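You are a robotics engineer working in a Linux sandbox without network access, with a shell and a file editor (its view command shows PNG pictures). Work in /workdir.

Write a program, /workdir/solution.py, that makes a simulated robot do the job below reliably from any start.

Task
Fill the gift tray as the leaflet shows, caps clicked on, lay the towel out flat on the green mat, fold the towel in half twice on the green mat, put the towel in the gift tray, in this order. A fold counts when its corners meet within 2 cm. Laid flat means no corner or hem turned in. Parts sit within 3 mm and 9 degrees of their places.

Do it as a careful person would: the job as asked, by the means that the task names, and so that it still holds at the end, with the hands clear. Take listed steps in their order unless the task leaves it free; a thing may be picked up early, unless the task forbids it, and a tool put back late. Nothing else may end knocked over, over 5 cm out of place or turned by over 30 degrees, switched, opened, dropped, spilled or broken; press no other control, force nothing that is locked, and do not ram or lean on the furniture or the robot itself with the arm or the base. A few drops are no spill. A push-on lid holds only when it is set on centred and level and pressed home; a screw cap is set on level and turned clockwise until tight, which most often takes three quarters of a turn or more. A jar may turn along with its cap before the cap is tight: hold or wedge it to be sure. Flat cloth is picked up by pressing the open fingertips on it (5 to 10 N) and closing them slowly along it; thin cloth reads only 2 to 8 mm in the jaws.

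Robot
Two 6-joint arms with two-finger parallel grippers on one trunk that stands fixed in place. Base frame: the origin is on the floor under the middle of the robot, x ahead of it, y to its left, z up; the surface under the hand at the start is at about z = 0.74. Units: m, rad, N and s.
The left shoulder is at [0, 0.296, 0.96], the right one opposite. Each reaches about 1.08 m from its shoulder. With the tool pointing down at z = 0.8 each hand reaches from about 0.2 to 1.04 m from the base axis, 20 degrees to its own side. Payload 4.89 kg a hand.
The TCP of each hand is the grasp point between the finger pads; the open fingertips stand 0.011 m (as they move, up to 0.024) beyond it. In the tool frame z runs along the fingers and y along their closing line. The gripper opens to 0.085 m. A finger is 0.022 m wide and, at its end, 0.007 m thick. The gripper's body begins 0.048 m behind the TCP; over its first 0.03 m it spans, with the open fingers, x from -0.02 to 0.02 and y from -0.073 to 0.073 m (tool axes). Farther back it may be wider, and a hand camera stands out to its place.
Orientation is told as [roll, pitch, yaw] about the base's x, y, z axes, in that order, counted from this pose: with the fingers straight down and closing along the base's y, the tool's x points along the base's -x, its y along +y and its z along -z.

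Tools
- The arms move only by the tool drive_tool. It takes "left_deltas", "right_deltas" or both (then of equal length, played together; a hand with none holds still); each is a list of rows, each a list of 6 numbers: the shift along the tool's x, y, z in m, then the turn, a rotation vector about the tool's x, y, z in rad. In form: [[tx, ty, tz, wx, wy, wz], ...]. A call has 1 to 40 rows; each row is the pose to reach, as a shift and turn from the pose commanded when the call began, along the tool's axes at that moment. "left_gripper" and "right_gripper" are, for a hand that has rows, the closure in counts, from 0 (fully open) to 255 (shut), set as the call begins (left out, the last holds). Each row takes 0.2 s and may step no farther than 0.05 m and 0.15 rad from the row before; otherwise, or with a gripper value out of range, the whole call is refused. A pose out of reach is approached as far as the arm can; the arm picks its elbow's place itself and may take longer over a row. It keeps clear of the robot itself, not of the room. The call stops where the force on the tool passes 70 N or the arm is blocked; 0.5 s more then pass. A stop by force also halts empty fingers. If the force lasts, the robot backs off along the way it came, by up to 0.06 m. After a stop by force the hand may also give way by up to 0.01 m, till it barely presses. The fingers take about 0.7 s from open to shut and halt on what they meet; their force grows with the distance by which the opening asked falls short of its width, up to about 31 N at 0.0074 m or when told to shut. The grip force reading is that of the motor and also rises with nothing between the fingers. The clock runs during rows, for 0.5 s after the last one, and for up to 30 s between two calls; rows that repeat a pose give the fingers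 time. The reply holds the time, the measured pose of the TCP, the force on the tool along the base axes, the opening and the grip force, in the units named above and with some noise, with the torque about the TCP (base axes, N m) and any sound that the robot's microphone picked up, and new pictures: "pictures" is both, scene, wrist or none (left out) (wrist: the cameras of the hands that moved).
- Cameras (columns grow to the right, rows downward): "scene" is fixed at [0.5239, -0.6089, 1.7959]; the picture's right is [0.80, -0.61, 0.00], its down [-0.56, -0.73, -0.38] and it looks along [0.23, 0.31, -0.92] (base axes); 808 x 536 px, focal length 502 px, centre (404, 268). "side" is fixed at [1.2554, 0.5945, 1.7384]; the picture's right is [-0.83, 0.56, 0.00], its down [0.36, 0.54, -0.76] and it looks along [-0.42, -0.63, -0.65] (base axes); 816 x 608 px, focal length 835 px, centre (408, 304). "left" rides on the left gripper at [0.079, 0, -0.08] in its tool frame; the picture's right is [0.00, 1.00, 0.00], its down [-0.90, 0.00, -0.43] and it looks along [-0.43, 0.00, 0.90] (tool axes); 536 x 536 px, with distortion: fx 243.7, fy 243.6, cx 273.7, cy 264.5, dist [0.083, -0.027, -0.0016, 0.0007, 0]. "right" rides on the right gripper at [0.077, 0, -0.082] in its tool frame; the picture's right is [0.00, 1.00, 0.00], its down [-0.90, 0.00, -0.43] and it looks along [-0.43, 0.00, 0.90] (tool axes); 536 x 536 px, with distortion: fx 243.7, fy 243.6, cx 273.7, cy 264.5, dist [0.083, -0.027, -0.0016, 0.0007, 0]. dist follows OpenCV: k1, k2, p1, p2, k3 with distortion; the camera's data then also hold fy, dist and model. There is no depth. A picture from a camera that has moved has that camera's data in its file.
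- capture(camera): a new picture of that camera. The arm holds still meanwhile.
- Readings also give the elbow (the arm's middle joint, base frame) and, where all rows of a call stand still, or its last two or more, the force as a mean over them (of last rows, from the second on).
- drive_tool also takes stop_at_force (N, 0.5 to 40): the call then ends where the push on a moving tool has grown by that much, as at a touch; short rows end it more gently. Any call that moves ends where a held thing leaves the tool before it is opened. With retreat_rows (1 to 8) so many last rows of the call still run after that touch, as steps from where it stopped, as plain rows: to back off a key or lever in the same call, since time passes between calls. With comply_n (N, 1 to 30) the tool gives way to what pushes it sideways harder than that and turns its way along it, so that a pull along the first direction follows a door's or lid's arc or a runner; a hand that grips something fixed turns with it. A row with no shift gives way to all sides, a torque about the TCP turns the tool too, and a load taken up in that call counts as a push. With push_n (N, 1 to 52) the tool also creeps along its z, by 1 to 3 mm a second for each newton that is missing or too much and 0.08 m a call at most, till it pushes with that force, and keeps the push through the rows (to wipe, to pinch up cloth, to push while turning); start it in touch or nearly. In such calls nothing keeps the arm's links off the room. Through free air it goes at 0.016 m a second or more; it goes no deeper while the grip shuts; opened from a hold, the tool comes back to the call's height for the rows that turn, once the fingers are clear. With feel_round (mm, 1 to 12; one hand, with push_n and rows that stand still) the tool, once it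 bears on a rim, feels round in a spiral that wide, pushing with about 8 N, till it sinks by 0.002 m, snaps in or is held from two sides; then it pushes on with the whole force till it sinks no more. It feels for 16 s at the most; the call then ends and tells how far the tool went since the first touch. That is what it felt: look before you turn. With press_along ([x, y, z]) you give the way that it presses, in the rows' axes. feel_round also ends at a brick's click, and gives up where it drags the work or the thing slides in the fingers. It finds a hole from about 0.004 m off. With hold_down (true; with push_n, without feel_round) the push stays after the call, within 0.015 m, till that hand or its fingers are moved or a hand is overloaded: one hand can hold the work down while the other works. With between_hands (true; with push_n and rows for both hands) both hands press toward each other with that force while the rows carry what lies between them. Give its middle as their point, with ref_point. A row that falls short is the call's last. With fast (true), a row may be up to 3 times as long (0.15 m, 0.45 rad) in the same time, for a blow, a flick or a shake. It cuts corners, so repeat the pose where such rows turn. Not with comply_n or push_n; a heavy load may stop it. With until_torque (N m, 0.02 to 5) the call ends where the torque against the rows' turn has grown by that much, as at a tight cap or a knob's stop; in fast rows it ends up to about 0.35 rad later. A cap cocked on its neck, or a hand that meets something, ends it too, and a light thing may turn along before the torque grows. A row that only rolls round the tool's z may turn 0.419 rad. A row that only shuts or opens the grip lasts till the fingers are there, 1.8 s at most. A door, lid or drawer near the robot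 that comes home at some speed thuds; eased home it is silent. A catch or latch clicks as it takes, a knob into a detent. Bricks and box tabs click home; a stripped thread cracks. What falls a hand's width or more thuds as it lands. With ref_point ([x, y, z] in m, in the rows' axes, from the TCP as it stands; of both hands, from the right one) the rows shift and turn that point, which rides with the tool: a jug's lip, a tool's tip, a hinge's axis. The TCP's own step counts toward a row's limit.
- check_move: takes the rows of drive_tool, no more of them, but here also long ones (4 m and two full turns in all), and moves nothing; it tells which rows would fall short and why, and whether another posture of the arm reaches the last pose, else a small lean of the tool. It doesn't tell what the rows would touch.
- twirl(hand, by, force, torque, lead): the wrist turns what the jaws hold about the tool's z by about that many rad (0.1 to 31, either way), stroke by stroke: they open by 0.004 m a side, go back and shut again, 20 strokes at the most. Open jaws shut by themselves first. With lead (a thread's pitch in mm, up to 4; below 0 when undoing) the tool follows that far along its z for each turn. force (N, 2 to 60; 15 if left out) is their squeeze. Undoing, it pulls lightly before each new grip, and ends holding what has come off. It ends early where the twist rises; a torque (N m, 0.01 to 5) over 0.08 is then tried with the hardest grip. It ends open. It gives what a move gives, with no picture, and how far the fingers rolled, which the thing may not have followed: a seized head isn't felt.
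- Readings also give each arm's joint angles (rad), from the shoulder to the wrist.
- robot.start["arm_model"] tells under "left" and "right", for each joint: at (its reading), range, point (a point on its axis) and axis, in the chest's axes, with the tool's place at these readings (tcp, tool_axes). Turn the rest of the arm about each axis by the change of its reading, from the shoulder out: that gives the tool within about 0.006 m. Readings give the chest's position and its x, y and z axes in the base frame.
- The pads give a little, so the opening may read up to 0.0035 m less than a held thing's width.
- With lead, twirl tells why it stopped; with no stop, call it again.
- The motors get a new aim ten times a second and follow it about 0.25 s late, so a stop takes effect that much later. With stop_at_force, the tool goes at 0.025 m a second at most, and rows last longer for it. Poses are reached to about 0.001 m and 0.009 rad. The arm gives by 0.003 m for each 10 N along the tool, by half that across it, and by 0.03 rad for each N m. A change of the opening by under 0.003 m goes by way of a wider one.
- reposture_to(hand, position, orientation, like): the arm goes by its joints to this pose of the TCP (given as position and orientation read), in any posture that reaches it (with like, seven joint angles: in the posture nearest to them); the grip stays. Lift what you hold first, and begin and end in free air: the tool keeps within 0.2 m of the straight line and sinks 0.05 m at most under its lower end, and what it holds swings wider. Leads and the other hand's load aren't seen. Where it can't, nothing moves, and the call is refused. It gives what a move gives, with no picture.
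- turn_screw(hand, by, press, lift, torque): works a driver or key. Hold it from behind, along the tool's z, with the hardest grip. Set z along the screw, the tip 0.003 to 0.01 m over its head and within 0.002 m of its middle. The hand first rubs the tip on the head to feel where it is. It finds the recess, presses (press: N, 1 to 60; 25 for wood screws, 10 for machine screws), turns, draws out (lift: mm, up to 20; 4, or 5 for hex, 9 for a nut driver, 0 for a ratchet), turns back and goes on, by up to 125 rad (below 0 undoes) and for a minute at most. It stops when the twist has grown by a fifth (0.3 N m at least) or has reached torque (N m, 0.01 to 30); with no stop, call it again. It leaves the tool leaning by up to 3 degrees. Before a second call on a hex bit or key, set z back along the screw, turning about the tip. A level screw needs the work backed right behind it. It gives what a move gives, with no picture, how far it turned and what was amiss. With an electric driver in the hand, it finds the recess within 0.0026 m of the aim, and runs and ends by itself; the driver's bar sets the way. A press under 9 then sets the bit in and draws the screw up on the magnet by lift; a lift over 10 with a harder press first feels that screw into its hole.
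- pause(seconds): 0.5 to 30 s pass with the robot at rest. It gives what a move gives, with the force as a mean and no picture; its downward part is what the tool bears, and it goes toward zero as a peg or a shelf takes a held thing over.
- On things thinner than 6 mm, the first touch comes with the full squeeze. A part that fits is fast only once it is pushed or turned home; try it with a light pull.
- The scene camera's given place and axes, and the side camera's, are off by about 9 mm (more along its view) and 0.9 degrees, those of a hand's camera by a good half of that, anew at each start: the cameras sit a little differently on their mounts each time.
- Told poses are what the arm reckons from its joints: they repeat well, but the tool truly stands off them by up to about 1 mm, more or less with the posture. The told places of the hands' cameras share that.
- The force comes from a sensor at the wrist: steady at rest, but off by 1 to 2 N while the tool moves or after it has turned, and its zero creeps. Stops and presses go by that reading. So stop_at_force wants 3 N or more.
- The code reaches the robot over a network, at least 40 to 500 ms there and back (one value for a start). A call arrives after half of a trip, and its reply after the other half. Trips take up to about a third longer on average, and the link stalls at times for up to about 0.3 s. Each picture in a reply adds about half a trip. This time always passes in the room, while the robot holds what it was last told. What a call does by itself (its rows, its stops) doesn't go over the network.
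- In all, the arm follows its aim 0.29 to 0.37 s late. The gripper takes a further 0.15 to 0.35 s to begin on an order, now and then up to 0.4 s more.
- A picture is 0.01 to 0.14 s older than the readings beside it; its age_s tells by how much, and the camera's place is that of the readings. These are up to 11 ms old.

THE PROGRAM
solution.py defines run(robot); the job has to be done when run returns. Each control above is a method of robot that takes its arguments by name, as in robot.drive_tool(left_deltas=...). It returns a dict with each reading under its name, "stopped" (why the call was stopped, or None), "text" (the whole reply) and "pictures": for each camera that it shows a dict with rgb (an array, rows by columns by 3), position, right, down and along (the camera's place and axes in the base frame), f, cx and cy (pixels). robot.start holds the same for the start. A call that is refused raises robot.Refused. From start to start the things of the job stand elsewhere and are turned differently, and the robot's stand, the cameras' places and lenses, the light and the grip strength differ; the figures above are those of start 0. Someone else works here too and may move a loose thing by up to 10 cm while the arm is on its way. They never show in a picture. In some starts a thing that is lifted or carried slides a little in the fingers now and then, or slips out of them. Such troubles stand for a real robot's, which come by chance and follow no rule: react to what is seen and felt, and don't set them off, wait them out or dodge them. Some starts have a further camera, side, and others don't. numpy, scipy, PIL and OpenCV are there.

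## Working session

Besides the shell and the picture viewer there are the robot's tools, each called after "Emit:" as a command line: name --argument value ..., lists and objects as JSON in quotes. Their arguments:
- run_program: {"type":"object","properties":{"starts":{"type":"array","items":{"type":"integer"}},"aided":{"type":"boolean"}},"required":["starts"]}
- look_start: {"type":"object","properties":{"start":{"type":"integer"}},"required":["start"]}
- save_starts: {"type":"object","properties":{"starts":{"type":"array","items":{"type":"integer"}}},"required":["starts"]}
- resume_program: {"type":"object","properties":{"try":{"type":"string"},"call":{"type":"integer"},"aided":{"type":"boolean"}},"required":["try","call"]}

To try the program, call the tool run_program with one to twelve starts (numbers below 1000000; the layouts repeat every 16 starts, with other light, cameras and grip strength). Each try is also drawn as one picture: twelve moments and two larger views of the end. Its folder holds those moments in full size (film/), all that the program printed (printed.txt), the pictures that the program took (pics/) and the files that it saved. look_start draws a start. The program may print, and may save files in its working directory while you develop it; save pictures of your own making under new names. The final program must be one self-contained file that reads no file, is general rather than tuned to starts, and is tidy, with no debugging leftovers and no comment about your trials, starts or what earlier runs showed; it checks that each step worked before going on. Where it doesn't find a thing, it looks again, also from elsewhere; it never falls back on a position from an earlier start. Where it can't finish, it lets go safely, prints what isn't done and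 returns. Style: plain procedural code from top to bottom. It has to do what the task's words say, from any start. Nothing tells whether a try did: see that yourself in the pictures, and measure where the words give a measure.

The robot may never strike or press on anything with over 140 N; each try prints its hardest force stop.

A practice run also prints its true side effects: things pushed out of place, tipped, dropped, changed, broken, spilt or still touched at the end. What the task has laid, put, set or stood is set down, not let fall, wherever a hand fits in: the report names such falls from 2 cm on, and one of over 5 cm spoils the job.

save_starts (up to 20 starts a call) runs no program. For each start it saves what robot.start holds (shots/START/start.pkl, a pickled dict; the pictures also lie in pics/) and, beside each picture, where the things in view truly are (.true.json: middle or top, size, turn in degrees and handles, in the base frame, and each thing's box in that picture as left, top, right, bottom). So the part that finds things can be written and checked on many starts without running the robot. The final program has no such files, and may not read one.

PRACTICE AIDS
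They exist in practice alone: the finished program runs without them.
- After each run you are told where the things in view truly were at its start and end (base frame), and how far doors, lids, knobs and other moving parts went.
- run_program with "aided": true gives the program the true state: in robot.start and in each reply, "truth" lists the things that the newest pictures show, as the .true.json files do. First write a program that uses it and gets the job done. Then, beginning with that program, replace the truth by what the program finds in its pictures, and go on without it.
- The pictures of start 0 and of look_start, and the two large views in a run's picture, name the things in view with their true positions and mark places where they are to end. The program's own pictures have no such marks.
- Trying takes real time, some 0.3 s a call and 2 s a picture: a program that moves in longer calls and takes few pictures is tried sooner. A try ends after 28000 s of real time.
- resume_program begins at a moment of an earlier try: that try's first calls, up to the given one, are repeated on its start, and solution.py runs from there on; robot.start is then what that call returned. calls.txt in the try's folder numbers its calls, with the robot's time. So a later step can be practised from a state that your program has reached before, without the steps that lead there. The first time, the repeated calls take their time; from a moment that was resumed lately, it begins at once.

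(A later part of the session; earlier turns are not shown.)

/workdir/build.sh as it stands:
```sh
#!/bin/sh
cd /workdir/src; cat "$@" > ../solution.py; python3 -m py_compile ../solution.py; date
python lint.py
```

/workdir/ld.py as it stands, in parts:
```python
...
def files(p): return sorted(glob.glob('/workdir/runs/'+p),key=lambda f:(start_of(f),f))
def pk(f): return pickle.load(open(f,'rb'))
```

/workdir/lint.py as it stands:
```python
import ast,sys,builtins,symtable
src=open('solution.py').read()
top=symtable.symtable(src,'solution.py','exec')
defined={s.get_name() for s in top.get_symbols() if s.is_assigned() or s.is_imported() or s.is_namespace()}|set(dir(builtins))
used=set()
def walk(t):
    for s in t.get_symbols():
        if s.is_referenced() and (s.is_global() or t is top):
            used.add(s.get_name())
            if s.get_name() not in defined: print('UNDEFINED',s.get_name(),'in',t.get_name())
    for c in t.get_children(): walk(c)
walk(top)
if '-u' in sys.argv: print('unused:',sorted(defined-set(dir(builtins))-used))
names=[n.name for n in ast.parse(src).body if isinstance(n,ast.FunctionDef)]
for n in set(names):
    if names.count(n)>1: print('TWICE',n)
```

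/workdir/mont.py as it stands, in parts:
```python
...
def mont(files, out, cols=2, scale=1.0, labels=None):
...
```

Emit:
run_program --starts '[4]' --aided true

```text
start 4: the program ran to its end; ended at 115 s after 39 calls; force stops 0; side effects: none; picture: runs/016_start4/film.png
truly, at the start (base frame, m): cork insert middle [0.773, -0.73, 0.756], turned -167.0 degrees; mist bottle middle [1.022, -0.528, 0.78], turned 139.0 degrees; balm tin middle [1.025, -0.635, 0.756], turned 166.0 degrees; gift case middle [0.95, -0.643, 0.76], turned 103.0 degrees; gift card middle [0.687, -0.635, 0.777], turned -180.0 degrees; mist cap middle [0.633, -0.587, 0.753], turned -98.0 degrees; balm lid middle [0.82, -0.616, 0.757], turned 121.0 degrees; towel middle [0.832, 0.036, 0.761], its own corners [[0.734, -0.079, 0.744], [0.711, 0.072, 0.743], [0.769, 0.104, 0.781], [0.9, -0.063, 0.743]], 29% lying open; green mat top [0.825, -0.04, 0.74], turned 90.0 degrees; gift tray top [0.803, -0.395, 0.746], turned -90.0 degrees
truly, at the end (base frame, m): cork insert middle [0.773, -0.73, 0.756], turned -167.0 degrees; mist bottle middle [1.022, -0.528, 0.78], turned 139.0 degrees; balm tin middle [1.025, -0.635, 0.756], turned 166.0 degrees; gift case middle [0.95, -0.643, 0.76], turned 103.0 degrees; gift card middle [0.687, -0.635, 0.777], turned -180.0 degrees; mist cap middle [0.633, -0.587, 0.753], turned -98.0 degrees; balm lid middle [0.82, -0.616, 0.757], turned 121.0 degrees; towel middle [0.832, 0.036, 0.761], its own corners [[0.734, -0.079, 0.744], [0.711, 0.072, 0.743], [0.769, 0.104, 0.781], [0.9, -0.063, 0.743]], 29% lying open; green mat top [0.825, -0.04, 0.74], turned 90.0 degrees; gift tray top [0.803, -0.395, 0.746], turned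 -90.0 degrees; gift board middle [0.835, -0.6, 0.75], turned -180.0 degrees; gift tray middle [0.835, -0.395, 0.752], turned -90.0 degrees; yellow pyjama top middle [0.98, -0.915, 0.768], its own corners (two of the hem, then the upper outer ends) [[0.917, -0.898, 0.742], [0.946, -0.985, 0.742], [0.976, -1.012, 0.741], [0.936, -0.833, 0.741]], the middle of its top edge [1.08, -0.936, 0.742], 20% lying open; folded pyjama top middle [1.248, -0.764, 0.782], turned 105.0 degrees; folded pyjama top middle [1.24, -0.773, 0.761], turned 103.0 degrees; laundry board middle [1.245, -0.767, 0.745], turned -76.0 degrees
```

```bash
cd /workdir && sed -i 's/^python lint.py/cd \/workdir; python lint.py/' build.sh && ./build.sh motion.py camera.py dev.py e4.py; cat runs/016_start4/log.txt; cat > t2.py <<'EOF'
from ld import *
ims=[]
for f in files('016_start4/k*.pkl'):
    if 'calib' in f: continue
    for v in pk(f)[0]: ims.append(v['rgb'][:400,:,::-1].copy())
mont(ims,'v/a.png',5,0.7)
EOF
python t2.py
```

```text
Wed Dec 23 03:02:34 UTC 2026
calib right [-7.000e-04  5.000e-04  6.400e-03 -6.200e-03  1.600e-03  4.300e-03
  8.240e-01 -3.860e-02  7.393e-01  1.800e-03  3.497e-01  4.700e-01] 0.10418286379989344 1144
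[end] t=114.7 real=129 stop= | l [0.4205, 0.4199, 1.0602] o=0.0851 F=[-0.1, 0.3, 0.3] | r [0.8398, -0.6431, 0.8852] o=0.0851 F=[0.0, 1.0, -0.8] 
```

View /workdir/v/a.png

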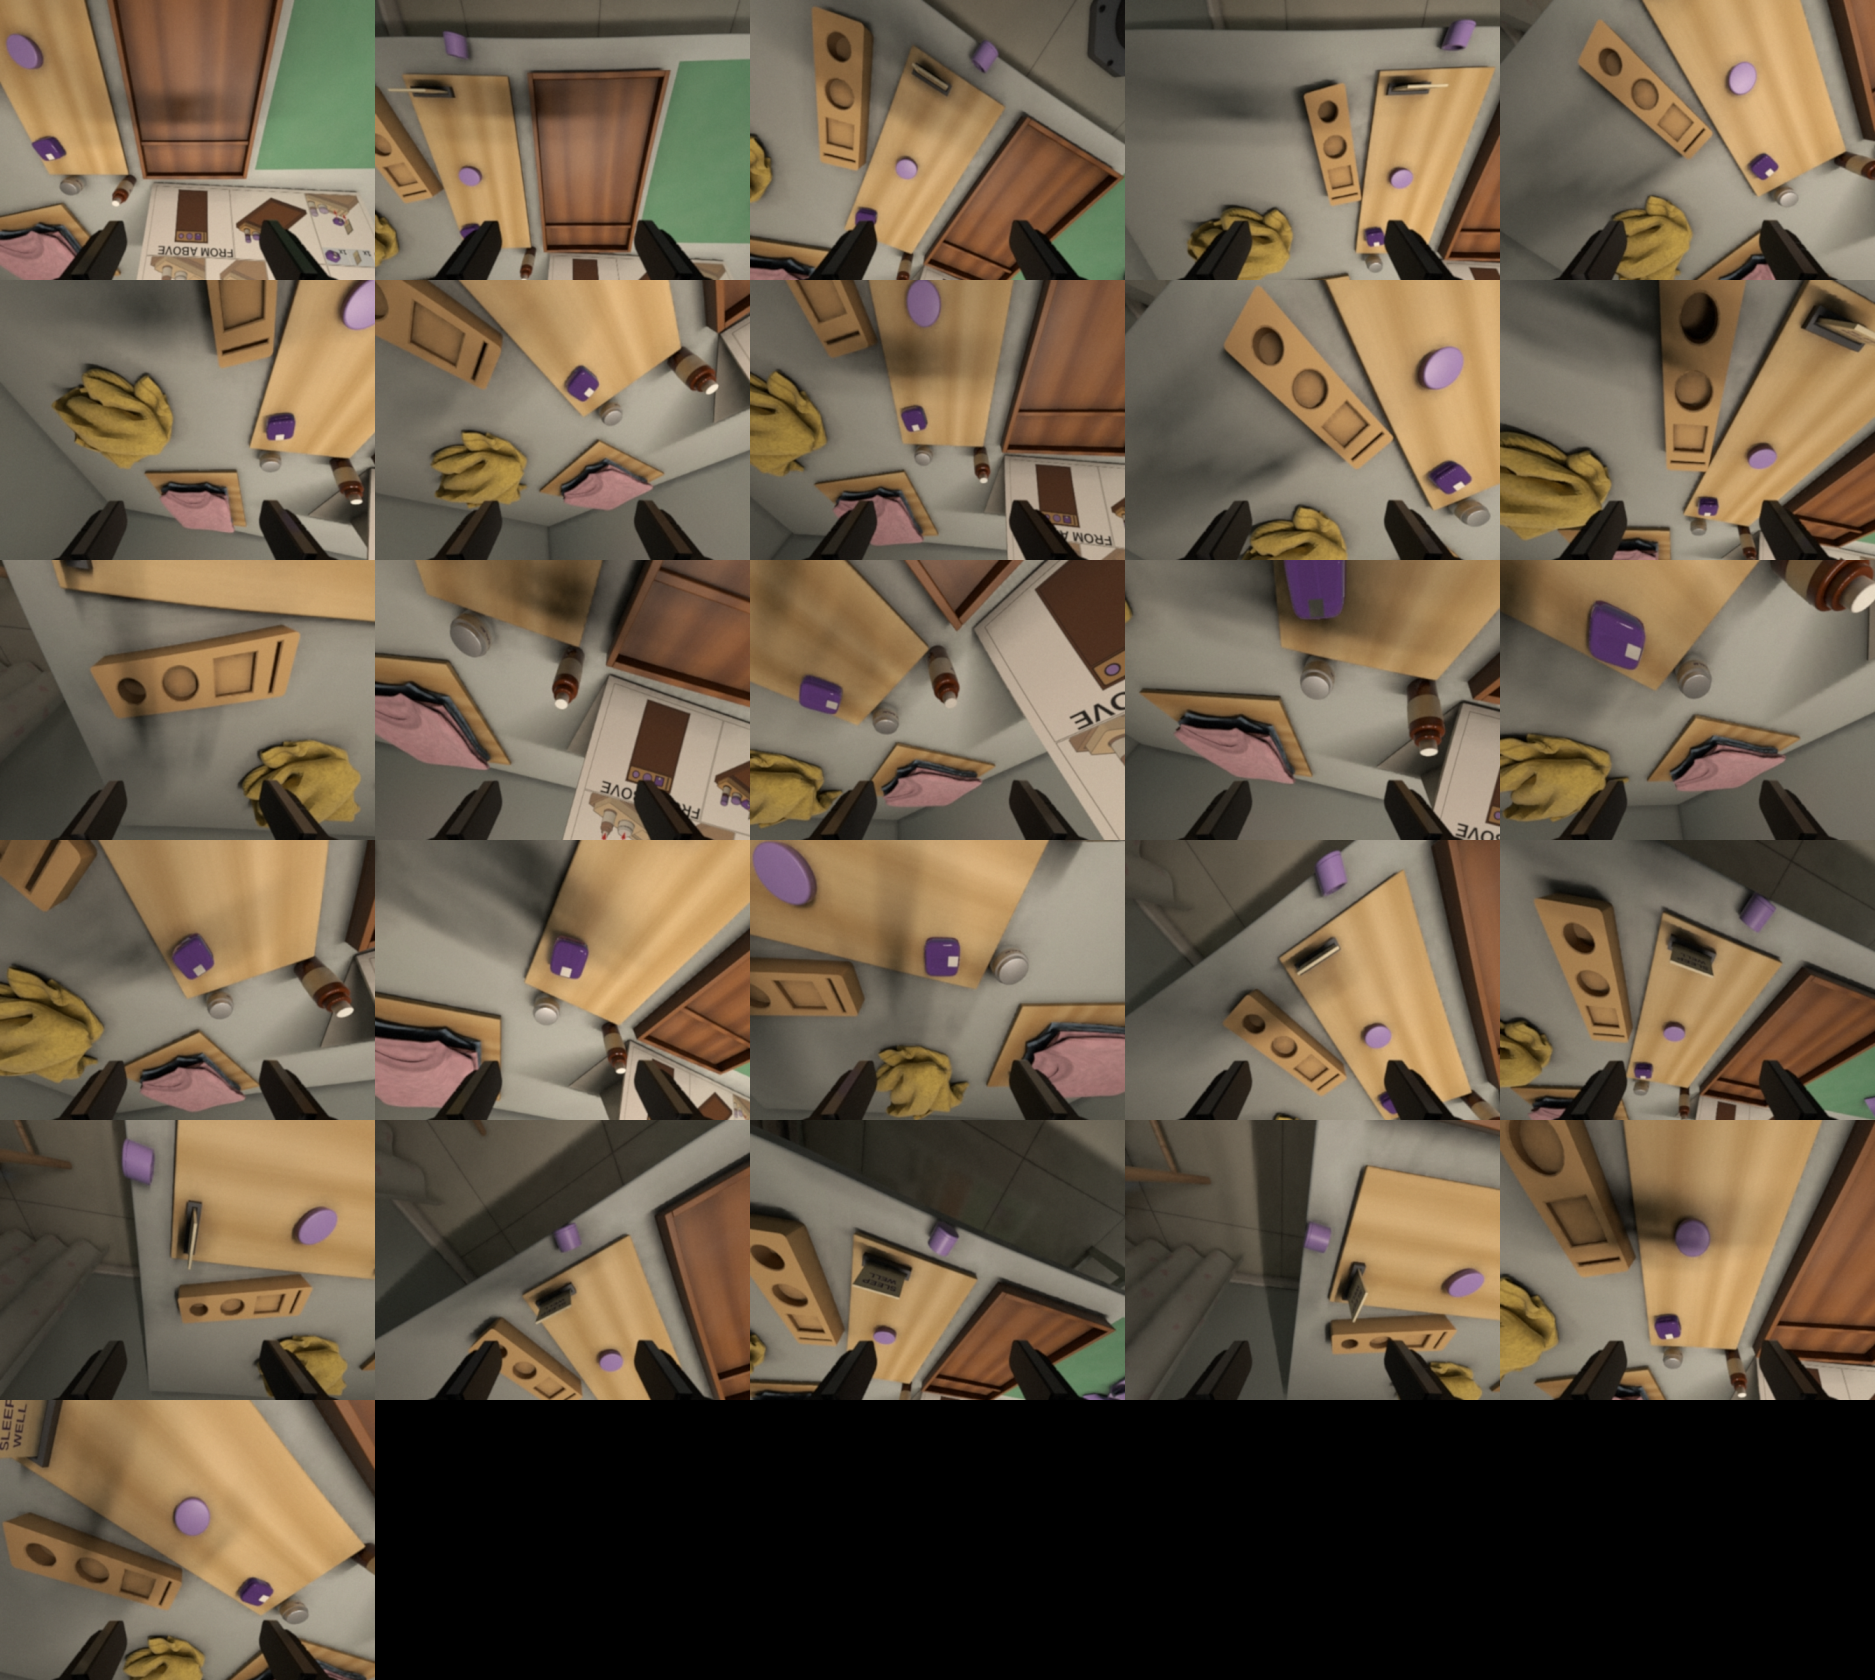

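Emit:
run_program --starts '[0,1,2,3,5,6,7,24,25,26,27,28]' --aided true

```text
start 0: the program ran to its end; ended at 117 s after 39 calls; force stops 0; side effects: none; picture: runs/017_start0/film.png
truly, at the start (base frame, m): cork insert middle [0.847, -0.646, 0.767], turned 107.0 degrees; mist bottle middle [0.756, -0.546, 0.791], turned 159.0 degrees; balm tin middle [0.651, -0.702, 0.756], turned 46.0 degrees; gift case middle [1.01, -0.596, 0.749], turned -92.0 degrees; gift card middle [0.654, -0.639, 0.777], turned -176.0 degrees; mist cap middle [0.584, -0.561, 0.751], turned -78.0 degrees; balm lid middle [0.684, -0.562, 0.757], turned 59.0 degrees; towel middle [0.761, -0.026, 0.76], its own corners [[0.688, -0.082, 0.77], [0.635, -0.018, 0.743], [0.684, -0.01, 0.757], [0.85, -0.112, 0.75]], 28% lying open; green mat top [0.775, -0.04, 0.74], turned 90.0 degrees; gift tray top [0.753, -0.395, 0.746], turned -90.0 degrees; gift tray middle [0.785, -0.395, 0.752], turned -90.0 degrees; gift board middle [0.799, -0.595, 0.75], turned -176.0 degrees
truly, at the end (base frame, m): cork insert middle [0.847, -0.646, 0.767], turned 107.0 degrees; mist bottle middle [0.756, -0.546, 0.791], turned 159.0 degrees; balm tin middle [0.651, -0.702, 0.756], turned 46.0 degrees; gift case middle [1.01, -0.596, 0.749], turned -92.0 degrees; gift card middle [0.654, -0.639, 0.777], turned -176.0 degrees; mist cap middle [0.584, -0.561, 0.751], turned -78.0 degrees; balm lid middle [0.684, -0.562, 0.757], turned 59.0 degrees; towel middle [0.761, -0.026, 0.76], its own corners [[0.688, -0.082, 0.77], [0.635, -0.018, 0.743], [0.684, -0.01, 0.757], [0.85, -0.112, 0.75]], 28% lying open; green mat top [0.775, -0.04, 0.74], turned 90.0 degrees; gift tray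 top [0.753, -0.395, 0.746], turned -90.0 degrees; gift board middle [0.799, -0.595, 0.75], turned -176.0 degrees; gift tray middle [0.785, -0.395, 0.752], turned -90.0 degrees; yellow pyjama top middle [0.93, -0.915, 0.768], its own corners (two of the hem, then the upper outer ends) [[0.867, -0.898, 0.742], [0.896, -0.985, 0.742], [0.926, -1.012, 0.741], [0.886, -0.833, 0.741]], the middle of its top edge [1.03, -0.936, 0.742], 20% lying open

start 1: the program ran to its end; ended at 117 s after 39 calls; force stops 0; side effects: none; picture: runs/017_start1/film.png
truly, at the start (base frame, m): cork insert middle [0.854, -0.766, 0.764], turned 122.0 degrees; mist bottle middle [0.686, -0.744, 0.78], turned -60.0 degrees; balm tin middle [0.899, -0.581, 0.767], turned 97.0 degrees; gift case middle [0.995, -0.568, 0.749], turned -15.0 degrees; gift card middle [0.637, -0.685, 0.777], turned -180.0 degrees; mist cap middle [0.591, -0.591, 0.751], turned -101.0 degrees; balm lid middle [0.83, -0.616, 0.757], turned -142.0 degrees; towel middle [0.741, -0.078, 0.76], its own corners [[0.652, -0.103, 0.772], [0.629, -0.022, 0.743], [0.679, -0.021, 0.751], [0.788, -0.197, 0.755]], 28% lying open; green mat top [0.775, -0.09, 0.74], turned 90.0 degrees; gift tray top [0.753, -0.445, 0.746], turned -90.0 degrees
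truly, at the end (base frame, m): cork insert middle [0.854, -0.766, 0.764], turned 122.0 degrees; mist bottle middle [0.686, -0.744, 0.78], turned -60.0 degrees; balm tin middle [0.899, -0.581, 0.767], turned 97.0 degrees; gift case middle [0.995, -0.568, 0.749], turned -15.0 degrees; gift card middle [0.637, -0.685, 0.777], turned -180.0 degrees; mist cap middle [0.591, -0.591, 0.751], turned -101.0 degrees; balm lid middle [0.83, -0.616, 0.757], turned -142.0 degrees; towel middle [0.741, -0.078, 0.76], its own corners [[0.652, -0.103, 0.772], [0.629, -0.022, 0.743], [0.679, -0.021, 0.751], [0.788, -0.197, 0.755]], 28% lying open; green mat top [0.775, -0.09, 0.74], turned 90.0 degrees; gift tray top [0.753, -0.445, 0.746], turned -90.0 degrees; gift board middle [0.785, -0.65, 0.75], turned -180.0 degrees; gift tray middle [0.785, -0.445, 0.752], turned -90.0 degrees; yellow pyjama top middle [0.93, -0.965, 0.768], its own corners (two of the hem, then the upper outer ends) [[0.867, -0.948, 0.742], [0.896, -1.035, 0.742], [0.926, -1.062, 0.741], [0.886, -0.883, 0.741]], the middle of its top edge [1.03, -0.986, 0.742], 20% lying open; gift leaflet middle [1.07, -0.32, 0.873], turned -90.0 degrees; folded pyjama top middle [1.176, -0.841, 0.782], turned 83.0 degrees; folded pyjama top middle [1.168, -0.836, 0.761], turned 81.0 degrees

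start 2: the program ran to its end; ended at 105 s after 39 calls; force stops 0; side effects: none; picture: runs/017_start2/film.png
truly, at the start (base frame, m): cork insert middle [0.85, -0.686, 0.767], turned -180.0 degrees; mist bottle middle [0.678, -0.644, 0.791], turned -76.0 degrees; balm tin middle [0.79, -0.623, 0.767], turned 26.0 degrees; gift case middle [0.97, -0.621, 0.755], turned 176.0 degrees; gift card middle [0.637, -0.685, 0.777], turned -180.0 degrees; mist cap middle [0.613, -0.74, 0.751], turned 151.0 degrees; balm lid middle [0.728, -0.783, 0.746], turned 163.0 degrees; towel middle [0.742, -0.054, 0.761], its own corners [[0.653, -0.069, 0.771], [0.639, 0.015, 0.743], [0.703, 0.036, 0.782], [0.768, -0.171, 0.752]], 26% lying open; green mat top [0.775, -0.09, 0.74], turned 90.0 degrees; gift tray top [0.753, -0.445, 0.746], turned -90.0 degrees; gift board middle [0.785, -0.65, 0.75], turned -180.0 degrees
truly, at the end (base frame, m): cork insert middle [0.85, -0.686, 0.767], turned -180.0 degrees; mist bottle middle [0.678, -0.644, 0.791], turned -76.0 degrees; balm tin middle [0.79, -0.623, 0.767], turned 26.0 degrees; gift case middle [0.97, -0.621, 0.755], turned 176.0 degrees; gift card middle [0.637, -0.685, 0.777], turned -180.0 degrees; mist cap middle [0.613, -0.74, 0.751], turned 151.0 degrees; balm lid middle [0.728, -0.783, 0.746], turned 163.0 degrees; towel middle [0.742, -0.054, 0.761], its own corners [[0.653, -0.069, 0.771], [0.639, 0.015, 0.743], [0.703, 0.036, 0.782], [0.768, -0.171, 0.752]], 26% lying open; green mat top [0.775, -0.09, 0.74], turned 90.0 degrees; gift tray top [0.753, -0.445, 0.746], turned -90.0 degrees; gift board middle [0.785, -0.65, 0.75], turned -180.0 degrees; yellow pyjama top middle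 [0.93, -0.965, 0.768], its own corners (two of the hem, then the upper outer ends) [[0.867, -0.948, 0.742], [0.896, -1.035, 0.742], [0.927, -1.062, 0.741], [0.886, -0.883, 0.741]], the middle of its top edge [1.03, -0.986, 0.741], 20% lying open; gift tray middle [0.785, -0.445, 0.752], turned -90.0 degrees; folded pyjama top middle [1.148, -0.853, 0.782], turned 109.0 degrees; folded pyjama top middle [1.141, -0.859, 0.761], turned 108.0 degrees; laundry board middle [1.145, -0.856, 0.745], turned -72.0 degrees

start 3: the program ran to its end; ended at 117 s after 39 calls; force stops 0; side effects: none; picture: runs/017_start3/film.png
truly, at the start (base frame, m): cork insert middle [0.807, -0.712, 0.767], turned -178.0 degrees; mist bottle middle [0.599, -0.689, 0.78], turned -178.0 degrees; balm tin middle [0.794, -0.605, 0.767], turned -1.0 degrees; gift case middle [0.953, -0.647, 0.76], turned 152.0 degrees; gift card middle [0.637, -0.685, 0.777], turned -180.0 degrees; mist cap middle [0.631, -0.764, 0.751], turned 67.0 degrees; balm lid middle [0.771, -0.827, 0.746], turned -163.0 degrees; towel middle [0.765, -0.078, 0.76], its own corners [[0.669, -0.087, 0.769], [0.657, -0.01, 0.743], [0.71, -0.02, 0.754], [0.807, -0.193, 0.744]], 28% lying open; gift tray top [0.753, -0.445, 0.746], turned -90.0 degrees
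truly, at the end (base frame, m): cork insert middle [0.807, -0.712, 0.767], turned -178.0 degrees; mist bottle middle [0.599, -0.689, 0.78], turned -178.0 degrees; balm tin middle [0.794, -0.605, 0.767], turned -1.0 degrees; gift case middle [0.953, -0.647, 0.76], turned 152.0 degrees; gift card middle [0.637, -0.685, 0.777], turned -180.0 degrees; mist cap middle [0.631, -0.764, 0.751], turned 67.0 degrees; balm lid middle [0.771, -0.827, 0.746], turned -163.0 degrees; towel middle [0.765, -0.078, 0.76], its own corners [[0.669, -0.087, 0.769], [0.657, -0.01, 0.743], [0.71, -0.02, 0.754], [0.807, -0.193, 0.744]], 28% lying open; gift tray top [0.753, -0.445, 0.746], turned -90.0 degrees; yellow pyjama top middle [0.93, -0.966, 0.768], its own corners (two of the hem, then the upper outer ends) [[0.867, -0.947, 0.742], [0.896, -1.035, 0.742], [0.926, -1.062, 0.741], [0.886, -0.883, 0.741]], the middle of its top edge [1.029, -0.984, 0.742], 20% lying open; gift board middle [0.785, -0.65, 0.75], turned -180.0 degrees; folded pyjama top middle [1.195, -0.898, 0.782], turned 81.0 degrees; folded pyjama top middle [1.188, -0.892, 0.761], turned 80.0 degrees; gift tray middle [0.785, -0.445, 0.752], turned -90.0 degrees; laundry board middle [1.191, -0.9, 0.745], turned -100.0 degrees

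start 5: the program ran to its end; ended at 109 s after 39 calls; force stops 0; side effects: none; picture: runs/017_start5/film.png
truly, at the start (base frame, m): cork insert middle [0.9, -0.686, 0.767], turned -180.0 degrees; mist bottle middle [0.725, -0.69, 0.791], turned -33.0 degrees; balm tin middle [0.855, -0.754, 0.756], turned 28.0 degrees; gift case middle [1.038, -0.652, 0.749], turned 125.0 degrees; gift card middle [0.687, -0.685, 0.777], turned -180.0 degrees; mist cap middle [0.772, -0.621, 0.762], turned -159.0 degrees; balm lid middle [0.833, -0.587, 0.757], turned 171.0 degrees; towel middle [0.845, -0.15, 0.761], its own corners [[0.759, -0.184, 0.771], [0.726, -0.11, 0.743], [0.779, -0.092, 0.772], [0.89, -0.255, 0.751]], 27% lying open; green mat top [0.825, -0.09, 0.74], turned 90.0 degrees; gift tray top [0.803, -0.445, 0.746], turned -90.0 degrees
truly, at the end (base frame, m): cork insert middle [0.9, -0.686, 0.767], turned -180.0 degrees; mist bottle middle [0.725, -0.69, 0.791], turned -33.0 degrees; balm tin middle [0.855, -0.754, 0.756], turned 28.0 degrees; gift case middle [1.038, -0.652, 0.749], turned 125.0 degrees; gift card middle [0.687, -0.685, 0.777], turned -180.0 degrees; mist cap middle [0.772, -0.621, 0.762], turned -159.0 degrees; balm lid middle [0.833, -0.587, 0.757], turned 171.0 degrees; towel middle [0.845, -0.15, 0.761], its own corners [[0.759, -0.184, 0.771], [0.726, -0.11, 0.743], [0.779, -0.092, 0.772], [0.89, -0.255, 0.751]], 27% lying open; green mat top [0.825, -0.09, 0.74], turned 90.0 degrees; gift tray top [0.803, -0.445, 0.746], turned -90.0 degrees; gift board middle [0.835, -0.65, 0.75], turned -180.0 degrees; gift tray middle [0.835, -0.445, 0.752], turned -90.0 degrees; gift leaflet middle [1.127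, -0.381, 0.873], turned -88.0 degrees; yellow pyjama top middle [0.98, -0.966, 0.768], its own corners (two of the hem, then the upper outer ends) [[0.917, -0.948, 0.742], [0.946, -1.035, 0.742], [0.976, -1.062, 0.741], [0.936, -0.883, 0.741]], the middle of its top edge [1.079, -0.986, 0.741], 20% lying open; folded pyjama top middle [1.183, -0.853, 0.782], turned 90.0 degrees; folded pyjama top middle [1.175, -0.854, 0.761], turned 89.0 degrees

start 6: the program ran to its end; ended at 106 s after 39 calls; force stops 0; side effects: none; picture: runs/017_start6/film.png
truly, at the start (base frame, m): cork insert middle [0.85, -0.686, 0.767], turned -180.0 degrees; mist bottle middle [0.716, -0.767, 0.78], turned -76.0 degrees; balm tin middle [0.895, -0.754, 0.756], turned 126.0 degrees; gift case middle [0.643, -0.621, 0.76], turned -21.0 degrees; gift card middle [0.637, -0.685, 0.777], turned -180.0 degrees; mist cap middle [0.992, -0.598, 0.751], turned 141.0 degrees; balm lid middle [0.686, -0.719, 0.757], turned 84.0 degrees; towel middle [0.752, -0.051, 0.761], its own corners [[0.66, -0.083, 0.77], [0.633, -0.006, 0.743], [0.69, 0.033, 0.766], [0.804, -0.162, 0.752]], 27% lying open; gift tray top [0.753, -0.445, 0.746], turned -90.0 degrees
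truly, at the end (base frame, m): cork insert middle [0.85, -0.686, 0.767], turned -180.0 degrees; mist bottle middle [0.716, -0.767, 0.78], turned -76.0 degrees; balm tin middle [0.895, -0.754, 0.756], turned 126.0 degrees; gift case middle [0.643, -0.621, 0.76], turned -21.0 degrees; gift card middle [0.637, -0.685, 0.777], turned -180.0 degrees; mist cap middle [0.992, -0.598, 0.751], turned 141.0 degrees; balm lid middle [0.686, -0.719, 0.757], turned 84.0 degrees; towel middle [0.752, -0.051, 0.761], its own corners [[0.66, -0.083, 0.77], [0.633, -0.006, 0.743], [0.69, 0.033, 0.766], [0.804, -0.162, 0.752]], 27% lying open; gift tray top [0.753, -0.445, 0.746], turned -90.0 degrees; gift board middle [0.785, -0.65, 0.75], turned -180.0 degrees; yellow pyjama top middle [0.929, -0.965, 0.771], its own corners (two of the hem, then the upper outer ends) [[0.867, -0.948, 0.742], [0.896, -1.036, 0.742], [0.933, -1.062, 0.741], [0.887, -0.882, 0.741]], the middle of its top edge [0.997, -0.982, 0.775], 20% lying open; gift tray middle [0.785, -0.445, 0.752], turned -90.0 degrees

start 7: the program ran to its end; ended at 108 s after 39 calls; force stops 0; side effects: none; picture: runs/017_start7/film.png
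truly, at the start (base frame, m): cork insert middle [0.895, -0.677, 0.767], turned -1.0 degrees; mist bottle middle [0.594, -0.63, 0.78], turned -131.0 degrees; balm tin middle [0.59, -0.694, 0.756], turned -3.0 degrees; gift case middle [0.827, -0.753, 0.749], turned -89.0 degrees; gift card middle [0.637, -0.685, 0.777], turned -180.0 degrees; mist cap middle [0.924, -0.588, 0.762], turned -155.0 degrees; balm lid middle [0.754, -0.78, 0.746], turned 58.0 degrees; towel middle [0.804, -0.105, 0.76], its own corners [[0.706, -0.102, 0.77], [0.714, -0.018, 0.743], [0.761, -0.036, 0.752], [0.811, -0.228, 0.75]], 27% lying open; green mat top [0.775, -0.09, 0.74], turned 90.0 degrees; gift tray top [0.753, -0.445, 0.746], turned -90.0 degrees
truly, at the end (base frame, m): cork insert middle [0.895, -0.677, 0.767], turned -1.0 degrees; mist bottle middle [0.594, -0.63, 0.78], turned -131.0 degrees; balm tin middle [0.59, -0.694, 0.756], turned -3.0 degrees; gift case middle [0.827, -0.753, 0.749], turned -89.0 degrees; gift card middle [0.637, -0.685, 0.777], turned -180.0 degrees; mist cap middle [0.924, -0.588, 0.762], turned -155.0 degrees; balm lid middle [0.754, -0.78, 0.746], turned 58.0 degrees; towel middle [0.804, -0.105, 0.76], its own corners [[0.706, -0.102, 0.77], [0.714, -0.018, 0.743], [0.761, -0.036, 0.752], [0.811, -0.228, 0.75]], 27% lying open; green mat top [0.775, -0.09, 0.74], turned 90.0 degrees; gift tray top [0.753, -0.445, 0.746], turned -90.0 degrees; gift board middle [0.785, -0.65, 0.75], turned -180.0 degrees; yellow pyjama top middle [0.931, -0.965, 0.768], its own corners (two of the hem, then the upper outer ends) [[0.867, -0.948, 0.742], [0.896, -1.035, 0.742], [0.926, -1.062, 0.741], [0.886, -0.883, 0.741]], the middle of its top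 edge [1.03, -0.986, 0.742], 20% lying open; gift tray middle [0.785, -0.445, 0.752], turned -90.0 degrees; folded pyjama top middle [1.156, -0.756, 0.782], turned 91.0 degrees; folded pyjama top middle [1.148, -0.758, 0.761], turned 89.0 degrees; laundry board middle [1.152, -0.758, 0.745], turned -90.0 degrees

start 24: the program ran to its end; ended at 104 s after 39 calls; force stops 0; side effects: none; picture: runs/017_start24/film.png
truly, at the start (base frame, m): cork insert middle [0.884, -0.691, 0.767], turned 16.0 degrees; mist bottle middle [0.676, -0.675, 0.791], turned -57.0 degrees; balm tin middle [0.75, -0.76, 0.756], turned 64.0 degrees; gift case middle [1.002, -0.601, 0.749], turned 20.0 degrees; gift card middle [0.637, -0.685, 0.777], turned -180.0 degrees; mist cap middle [0.657, -0.581, 0.762], turned 98.0 degrees; balm lid middle [0.735, -0.655, 0.757], turned 29.0 degrees; towel middle [0.779, -0.147, 0.76], its own corners [[0.7, -0.186, 0.771], [0.658, -0.115, 0.743], [0.708, -0.106, 0.753], [0.841, -0.253, 0.752]], 26% lying open; green mat top [0.775, -0.09, 0.74], turned 90.0 degrees; gift tray top [0.753, -0.445, 0.746], turned -90.0 degrees
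truly, at the end (base frame, m): cork insert middle [0.884, -0.691, 0.767], turned 16.0 degrees; mist bottle middle [0.676, -0.675, 0.791], turned -57.0 degrees; balm tin middle [0.75, -0.76, 0.756], turned 64.0 degrees; gift case middle [1.002, -0.601, 0.749], turned 20.0 degrees; gift card middle [0.637, -0.685, 0.777], turned -180.0 degrees; mist cap middle [0.657, -0.581, 0.762], turned 98.0 degrees; balm lid middle [0.735, -0.655, 0.757], turned 29.0 degrees; towel middle [0.779, -0.147, 0.76], its own corners [[0.7, -0.186, 0.771], [0.658, -0.115, 0.743], [0.708, -0.106, 0.753], [0.841, -0.253, 0.752]], 26% lying open; green mat top [0.775, -0.09, 0.74], turned 90.0 degrees; gift tray top [0.753, -0.445, 0.746], turned -90.0 degrees; gift board middle [0.785, -0.65, 0.75], turned -180.0 degrees; gift tray middle [0.785, -0.445, 0.752], turned -90.0 degrees; yellow pyjama top middle [0.931, -0.965, 0.768], its own corners (two of the hem, then the upper outer ends) [[0.867, -0.948, 0.742], [0.896, -1.035, 0.742], [0.926, -1.062, 0.741], [0.886, -0.883, 0.741]], the middle of its top edge [1.03, -0.986, 0.742], 20% lying open

start 25: the program ran to its end; ended at 109 s after 39 calls; force stops 0; side effects: none; picture: runs/017_start25/film.png
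truly, at the start (base frame, m): cork insert middle [0.856, -0.736, 0.762], turned -150.0 degrees; mist bottle middle [0.671, -0.598, 0.791], turned -3.0 degrees; balm tin middle [0.617, -0.568, 0.767], turned 59.0 degrees; gift case middle [0.987, -0.568, 0.749], turned 160.0 degrees; gift card middle [0.637, -0.635, 0.777], turned -180.0 degrees; mist cap middle [0.59, -0.638, 0.753], turned -82.0 degrees; balm lid middle [0.702, -0.754, 0.746], turned 153.0 degrees; towel middle [0.815, -0.017, 0.76], its own corners [[0.709, -0.053, 0.757], [0.699, 0.033, 0.743], [0.747, 0.031, 0.752], [0.891, -0.101, 0.746]], 26% lying open; green mat top [0.775, -0.04, 0.74], turned 90.0 degrees; gift tray top [0.753, -0.395, 0.746], turned -90.0 degrees; gift tray middle [0.785, -0.395, 0.752], turned -90.0 degrees; gift board middle [0.785, -0.6, 0.75], turned -180.0 degrees
truly, at the end (base frame, m): cork insert middle [0.856, -0.736, 0.762], turned -150.0 degrees; mist bottle middle [0.671, -0.598, 0.791], turned -3.0 degrees; balm tin middle [0.617, -0.568, 0.767], turned 59.0 degrees; gift case middle [0.987, -0.568, 0.749], turned 160.0 degrees; gift card middle [0.637, -0.635, 0.777], turned -180.0 degrees; mist cap middle [0.59, -0.638, 0.753], turned -82.0 degrees; balm lid middle [0.702, -0.754, 0.746], turned 153.0 degrees; towel middle [0.815, -0.017, 0.76], its own corners [[0.709, -0.053, 0.757], [0.699, 0.033, 0.743], [0.747, 0.031, 0.752], [0.891, -0.101, 0.746]], 26% lying open; green mat top [0.775, -0.04, 0.74], turned 90.0 degrees; gift tray top [0.753, -0.395, 0.746], turned -90.0 degrees; gift board middle [0.785, -0.6, 0.75], turned -180.0 degrees; yellow pyjama top middle [0.93, -0.915, 0.768], its own corners (two of the hem, then the upper outer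 ends) [[0.867, -0.898, 0.742], [0.896, -0.985, 0.742], [0.926, -1.012, 0.741], [0.886, -0.833, 0.741]], the middle of its top edge [1.03, -0.936, 0.742], 20% lying open; gift tray middle [0.785, -0.395, 0.752], turned -90.0 degrees; folded pyjama top middle [1.143, -0.775, 0.782], turned 95.0 degrees; folded pyjama top middle [1.133, -0.78, 0.761], turned 93.0 degrees; laundry board middle [1.139, -0.778, 0.745], turned -86.0 degrees

start 26: the program ran to its end; ended at 106 s after 39 calls; force stops 0; side effects: none; picture: runs/017_start26/film.png
truly, at the start (base frame, m): cork insert middle [1.028, -0.635, 0.764], turned 72.0 degrees; mist bottle middle [0.796, -0.668, 0.791], turned 2.0 degrees; balm tin middle [0.875, -0.735, 0.756], turned 180.0 degrees; gift case middle [0.913, -0.553, 0.76], turned 47.0 degrees; gift card middle [0.69, -0.642, 0.777], turned -177.0 degrees; mist cap middle [0.727, -0.725, 0.751], turned -121.0 degrees; balm lid middle [0.748, -0.575, 0.757], turned -92.0 degrees; towel middle [0.851, 0.026, 0.759], its own corners [[0.759, 0.039, 0.769], [0.76, 0.113, 0.743], [0.807, 0.098, 0.753], [0.85, -0.099, 0.75]], 27% lying open; green mat top [0.825, -0.04, 0.74], turned 90.0 degrees; gift tray top [0.803, -0.395, 0.746], turned -90.0 degrees
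truly, at the end (base frame, m): cork insert middle [1.028, -0.635, 0.764], turned 72.0 degrees; mist bottle middle [0.796, -0.668, 0.791], turned 2.0 degrees; balm tin middle [0.875, -0.735, 0.756], turned 180.0 degrees; gift case middle [0.913, -0.553, 0.76], turned 47.0 degrees; gift card middle [0.69, -0.642, 0.777], turned -177.0 degrees; mist cap middle [0.727, -0.725, 0.751], turned -121.0 degrees; balm lid middle [0.748, -0.575, 0.757], turned -92.0 degrees; towel middle [0.851, 0.026, 0.759], its own corners [[0.759, 0.039, 0.769], [0.76, 0.113, 0.743], [0.807, 0.098, 0.753], [0.85, -0.099, 0.75]], 27% lying open; green mat top [0.825, -0.04, 0.74], turned 90.0 degrees; gift tray top [0.803, -0.395, 0.746], turned -90.0 degrees; gift board middle [0.836, -0.6, 0.75], turned -177.0 degrees; gift tray middle [0.835, -0.395, 0.752], turned -90.0 degrees; yellow pyjama top middle [0.979, -0.915, 0.769], its own corners (two of the hem, then the upper outer ends) [[0.917, -0.898, 0.742], [0.946, -0.986, 0.742], [0.977, -1.012, 0.741], [0.936, -0.832, 0.741]], the middle of its top edge [1.076, -0.936, 0.752], 20% lying open

start 27: the program ran to its end; ended at 107 s after 39 calls; force stops 0; side effects: none; picture: runs/017_start27/film.png
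truly, at the start (base frame, m): cork insert middle [0.909, -0.732, 0.763], turned -82.0 degrees; mist bottle middle [0.769, -0.582, 0.791], turned -145.0 degrees; balm tin middle [0.812, -0.735, 0.756], turned 88.0 degrees; gift case middle [0.916, -0.545, 0.76], turned -49.0 degrees; gift card middle [0.712, -0.65, 0.777], turned -175.0 degrees; mist cap middle [1.043, -0.599, 0.756], turned -27.0 degrees; balm lid middle [0.7, -0.59, 0.757], turned -97.0 degrees; towel middle [0.808, -0.038, 0.761], its own corners [[0.73, -0.099, 0.773], [0.678, -0.036, 0.743], [0.732, -0.021, 0.754], [0.894, -0.12, 0.743]], 29% lying open; green mat top [0.825, -0.04, 0.74], turned 90.0 degrees; gift tray top [0.803, -0.395, 0.746], turned -90.0 degrees
truly, at the end (base frame, m): cork insert middle [0.909, -0.732, 0.763], turned -82.0 degrees; mist bottle middle [0.769, -0.582, 0.791], turned -145.0 degrees; balm tin middle [0.812, -0.735, 0.756], turned 88.0 degrees; gift case middle [0.916, -0.545, 0.76], turned -49.0 degrees; gift card middle [0.712, -0.65, 0.777], turned -175.0 degrees; mist cap middle [1.043, -0.599, 0.756], turned -27.0 degrees; balm lid middle [0.7, -0.59, 0.757], turned -97.0 degrees; towel middle [0.808, -0.038, 0.761], its own corners [[0.73, -0.099, 0.773], [0.678, -0.036, 0.743], [0.732, -0.021, 0.754], [0.894, -0.12, 0.743]], 29% lying open; green mat top [0.825, -0.04, 0.74], turned 90.0 degrees; gift tray top [0.803, -0.395, 0.746], turned -90.0 degrees; gift board middle [0.856, -0.603, 0.75], turned -175.0 degrees; gift tray middle [0.835, -0.395, 0.752], turned -90.0 degrees; yellow pyjama top middle [0.98, -0.915, 0.769], its own corners (two of the hem, then the upper outer ends) [[0.917, -0.897, 0.742], [0.946, -0.985, 0.742], [0.978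, -1.012, 0.741], [0.938, -0.834, 0.741]], the middle of its top edge [1.074, -0.936, 0.755], 20% lying open

start 28: the program ran to its end; ended at 117 s after 39 calls; force stops 0; side effects: none; picture: runs/017_start28/film.png
truly, at the start (base frame, m): cork insert middle [0.897, -0.692, 0.767], turned 168.0 degrees; mist bottle middle [0.953, -0.593, 0.791], turned -60.0 degrees; balm tin middle [0.841, -0.773, 0.756], turned -22.0 degrees; gift case middle [0.779, -0.779, 0.749], turned -108.0 degrees; gift card middle [0.637, -0.685, 0.777], turned -180.0 degrees; mist cap middle [0.583, -0.65, 0.751], turned 123.0 degrees; balm lid middle [0.736, -0.646, 0.757], turned 133.0 degrees; towel middle [0.731, -0.05, 0.76], its own corners [[0.658, -0.105, 0.77], [0.605, -0.041, 0.743], [0.653, -0.031, 0.754], [0.817, -0.142, 0.752]], 28% lying open; green mat top [0.775, -0.09, 0.74], turned 90.0 degrees; gift tray top [0.753, -0.445, 0.746], turned -90.0 degrees; gift tray middle [0.785, -0.445, 0.752], turned -90.0 degrees; gift board middle [0.785, -0.65, 0.75], turned -180.0 degrees
truly, at the end (base frame, m): cork insert middle [0.897, -0.692, 0.767], turned 168.0 degrees; mist bottle middle [0.953, -0.593, 0.791], turned -60.0 degrees; balm tin middle [0.841, -0.773, 0.756], turned -22.0 degrees; gift case middle [0.779, -0.779, 0.749], turned -108.0 degrees; gift card middle [0.637, -0.685, 0.777], turned -180.0 degrees; mist cap middle [0.583, -0.65, 0.751], turned 123.0 degrees; balm lid middle [0.736, -0.646, 0.757], turned 133.0 degrees; towel middle [0.731, -0.05, 0.76], its own corners [[0.658, -0.105, 0.77], [0.605, -0.041, 0.743], [0.653, -0.031, 0.754], [0.817, -0.142, 0.752]], 28% lying open; green mat top [0.775, -0.09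, 0.74], turned 90.0 degrees; gift tray top [0.753, -0.445, 0.746], turned -90.0 degrees; gift board middle [0.785, -0.65, 0.75], turned -180.0 degrees; gift tray middle [0.785, -0.445, 0.752], turned -90.0 degrees; yellow pyjama top middle [0.93, -0.965, 0.768], its own corners (two of the hem, then the upper outer ends) [[0.867, -0.948, 0.742], [0.896, -1.035, 0.742], [0.926, -1.062, 0.741], [0.886, -0.883, 0.741]], the middle of its top edge [1.03, -0.986, 0.742], 20% lying open
```

Emit:
run_program --starts '[29,30,31]' --aided true

```text
start 29: the program ran to its end; ended at 108 s after 39 calls; force stops 0; side effects: none; picture: runs/018_start29/film.png
truly, at the start (base frame, m): cork insert middle [0.942, -0.686, 0.767], turned 3.0 degrees; mist bottle middle [0.752, -0.677, 0.791], turned -134.0 degrees; balm tin middle [0.804, -0.752, 0.756], turned 9.0 degrees; gift case middle [0.694, -0.602, 0.76], turned -19.0 degrees; gift card middle [0.62, -0.683, 0.777], turned 178.0 degrees; mist cap middle [0.648, -0.77, 0.751], turned -24.0 degrees; balm lid middle [0.781, -0.605, 0.757], turned 81.0 degrees; towel middle [0.787, -0.021, 0.761], its own corners [[0.695, -0.04, 0.772], [0.674, 0.039, 0.743], [0.737, 0.04, 0.749], [0.83, -0.132, 0.749]], 27% lying open; green mat top [0.775, -0.09, 0.74], turned 90.0 degrees; gift tray top [0.753, -0.445, 0.746], turned -90.0 degrees
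truly, at the end (base frame, m): cork insert middle [0.942, -0.686, 0.767], turned 3.0 degrees; mist bottle middle [0.752, -0.677, 0.791], turned -134.0 degrees; balm tin middle [0.804, -0.752, 0.756], turned 9.0 degrees; gift case middle [0.694, -0.602, 0.76], turned -19.0 degrees; gift card middle [0.62, -0.683, 0.777], turned 178.0 degrees; mist cap middle [0.648, -0.77, 0.751], turned -24.0 degrees; balm lid middle [0.781, -0.605, 0.757], turned 81.0 degrees; towel middle [0.787, -0.021, 0.761], its own corners [[0.695, -0.04, 0.772], [0.674, 0.039, 0.743], [0.737, 0.04, 0.749], [0.83, -0.132, 0.749]], 27% lying open; green mat top [0.775, -0.09, 0.74], turned 90.0 degrees; gift tray top [0.753, -0.445, 0.746], turned -90.0 degrees; gift board middle [0.769, -0.654, 0.75], turned 178.0 degrees; gift tray middle [0.785, -0.445, 0.752], turned -90.0 degrees; yellow pyjama top middle [0.93, -0.966, 0.769], its own corners (two of the hem, then the upper outer ends) [[0.867, -0.948, 0.742], [0.896, -1.036, 0.742], [0.926, -1.063, 0.741], [0.887, -0.882, 0.741]], the middle of its top edge [1.034, -0.989, 0.753], 21% lying open

start 30: the program ran to its end; ended at 109 s after 39 calls; force stops 0; side effects: none; picture: runs/018_start30/film.png
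truly, at the start (base frame, m): cork insert middle [0.824, -0.72, 0.767], turned 36.0 degrees; mist bottle middle [0.662, -0.747, 0.78], turned -76.0 degrees; balm tin middle [1.003, -0.718, 0.767], turned 43.0 degrees; gift case middle [0.885, -0.604, 0.76], turned -33.0 degrees; gift card middle [0.687, -0.685, 0.777], turned -180.0 degrees; mist cap middle [0.749, -0.588, 0.762], turned -127.0 degrees; balm lid middle [0.64, -0.607, 0.746], turned -93.0 degrees; towel middle [0.786, -0.083, 0.761], its own corners [[0.685, -0.064, 0.763], [0.703, 0.014, 0.743], [0.753, -0.01, 0.753], [0.781, -0.212, 0.748]], 27% lying open; green mat top [0.825, -0.09, 0.74], turned 90.0 degrees; gift tray top [0.803, -0.445, 0.746], turned -90.0 degrees; gift tray middle [0.835, -0.445, 0.752], turned -90.0 degrees
truly, at the end (base frame, m): cork insert middle [0.824, -0.72, 0.767], turned 36.0 degrees; mist bottle middle [0.662, -0.747, 0.78], turned -76.0 degrees; balm tin middle [1.003, -0.718, 0.767], turned 43.0 degrees; gift case middle [0.885, -0.604, 0.76], turned -33.0 degrees; gift card middle [0.687, -0.685, 0.777], turned -180.0 degrees; mist cap middle [0.749, -0.588, 0.762], turned -127.0 degrees; balm lid middle [0.64, -0.607, 0.746], turned -93.0 degrees; towel middle [0.786, -0.083, 0.761], its own corners [[0.685, -0.064, 0.763], [0.703, 0.014, 0.743], [0.753, -0.01, 0.753], [0.781, -0.212, 0.748]], 27% lying open; green mat top [0.825, -0.09, 0.74], turned 90.0 degrees; gift tray top [0.803, -0.445, 0.746], turned -90.0 degrees; gift board middle [0.835, -0.65, 0.75], turned -180.0 degrees; gift tray middle [0.835, -0.445, 0.752], turned -90.0 degrees

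start 31: the program ran to its end; ended at 109 s after 39 calls; force stops 0; side effects: none; picture: runs/018_start31/film.png
truly, at the start (base frame, m): cork insert middle [0.853, -0.739, 0.766], turned 128.0 degrees; mist bottle middle [0.719, -0.77, 0.78], turned 57.0 degrees; balm tin middle [0.594, -0.75, 0.756], turned -97.0 degrees; gift case middle [0.794, -0.595, 0.76], turned -93.0 degrees; gift card middle [0.637, -0.685, 0.777], turned -180.0 degrees; mist cap middle [0.583, -0.609, 0.753], turned 101.0 degrees; balm lid middle [0.732, -0.622, 0.757], turned -115.0 degrees; towel middle [0.818, -0.09, 0.759], its own corners [[0.726, -0.09, 0.772], [0.72, -0.01, 0.743], [0.774, -0.032, 0.757], [0.823, -0.211, 0.754]], 28% lying open; green mat top [0.775, -0.09, 0.74], turned 90.0 degrees; gift tray top [0.753, -0.445, 0.746], turned -90.0 degrees
truly, at the end (base frame, m): cork insert middle [0.853, -0.739, 0.766], turned 128.0 degrees; mist bottle middle [0.719, -0.77, 0.78], turned 57.0 degrees; balm tin middle [0.594, -0.75, 0.756], turned -97.0 degrees; gift case middle [0.794, -0.595, 0.76], turned -93.0 degrees; gift card middle [0.637, -0.685, 0.777], turned -180.0 degrees; mist cap middle [0.583, -0.609, 0.753], turned 101.0 degrees; balm lid middle [0.732, -0.622, 0.757], turned -115.0 degrees; towel middle [0.818, -0.09, 0.759], its own corners [[0.726, -0.09, 0.772], [0.72, -0.01, 0.743], [0.774, -0.032, 0.757], [0.823, -0.211, 0.754]], 28% lying open; green mat top [0.775, -0.09, 0.74], turned 90.0 degrees; gift tray top [0.753, -0.445, 0.746], turned -90.0 degrees; gift board middle [0.785, -0.65, 0.75], turned -180.0 degrees; gift tray middle [0.785, -0.445, 0.752], turned -90.0 degrees; yellow pyjama top middle [0.93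, -0.966, 0.768], its own corners (two of the hem, then the upper outer ends) [[0.867, -0.948, 0.742], [0.895, -1.035, 0.742], [0.927, -1.063, 0.741], [0.887, -0.882, 0.741]], the middle of its top edge [1.033, -0.99, 0.755], 20% lying open
```

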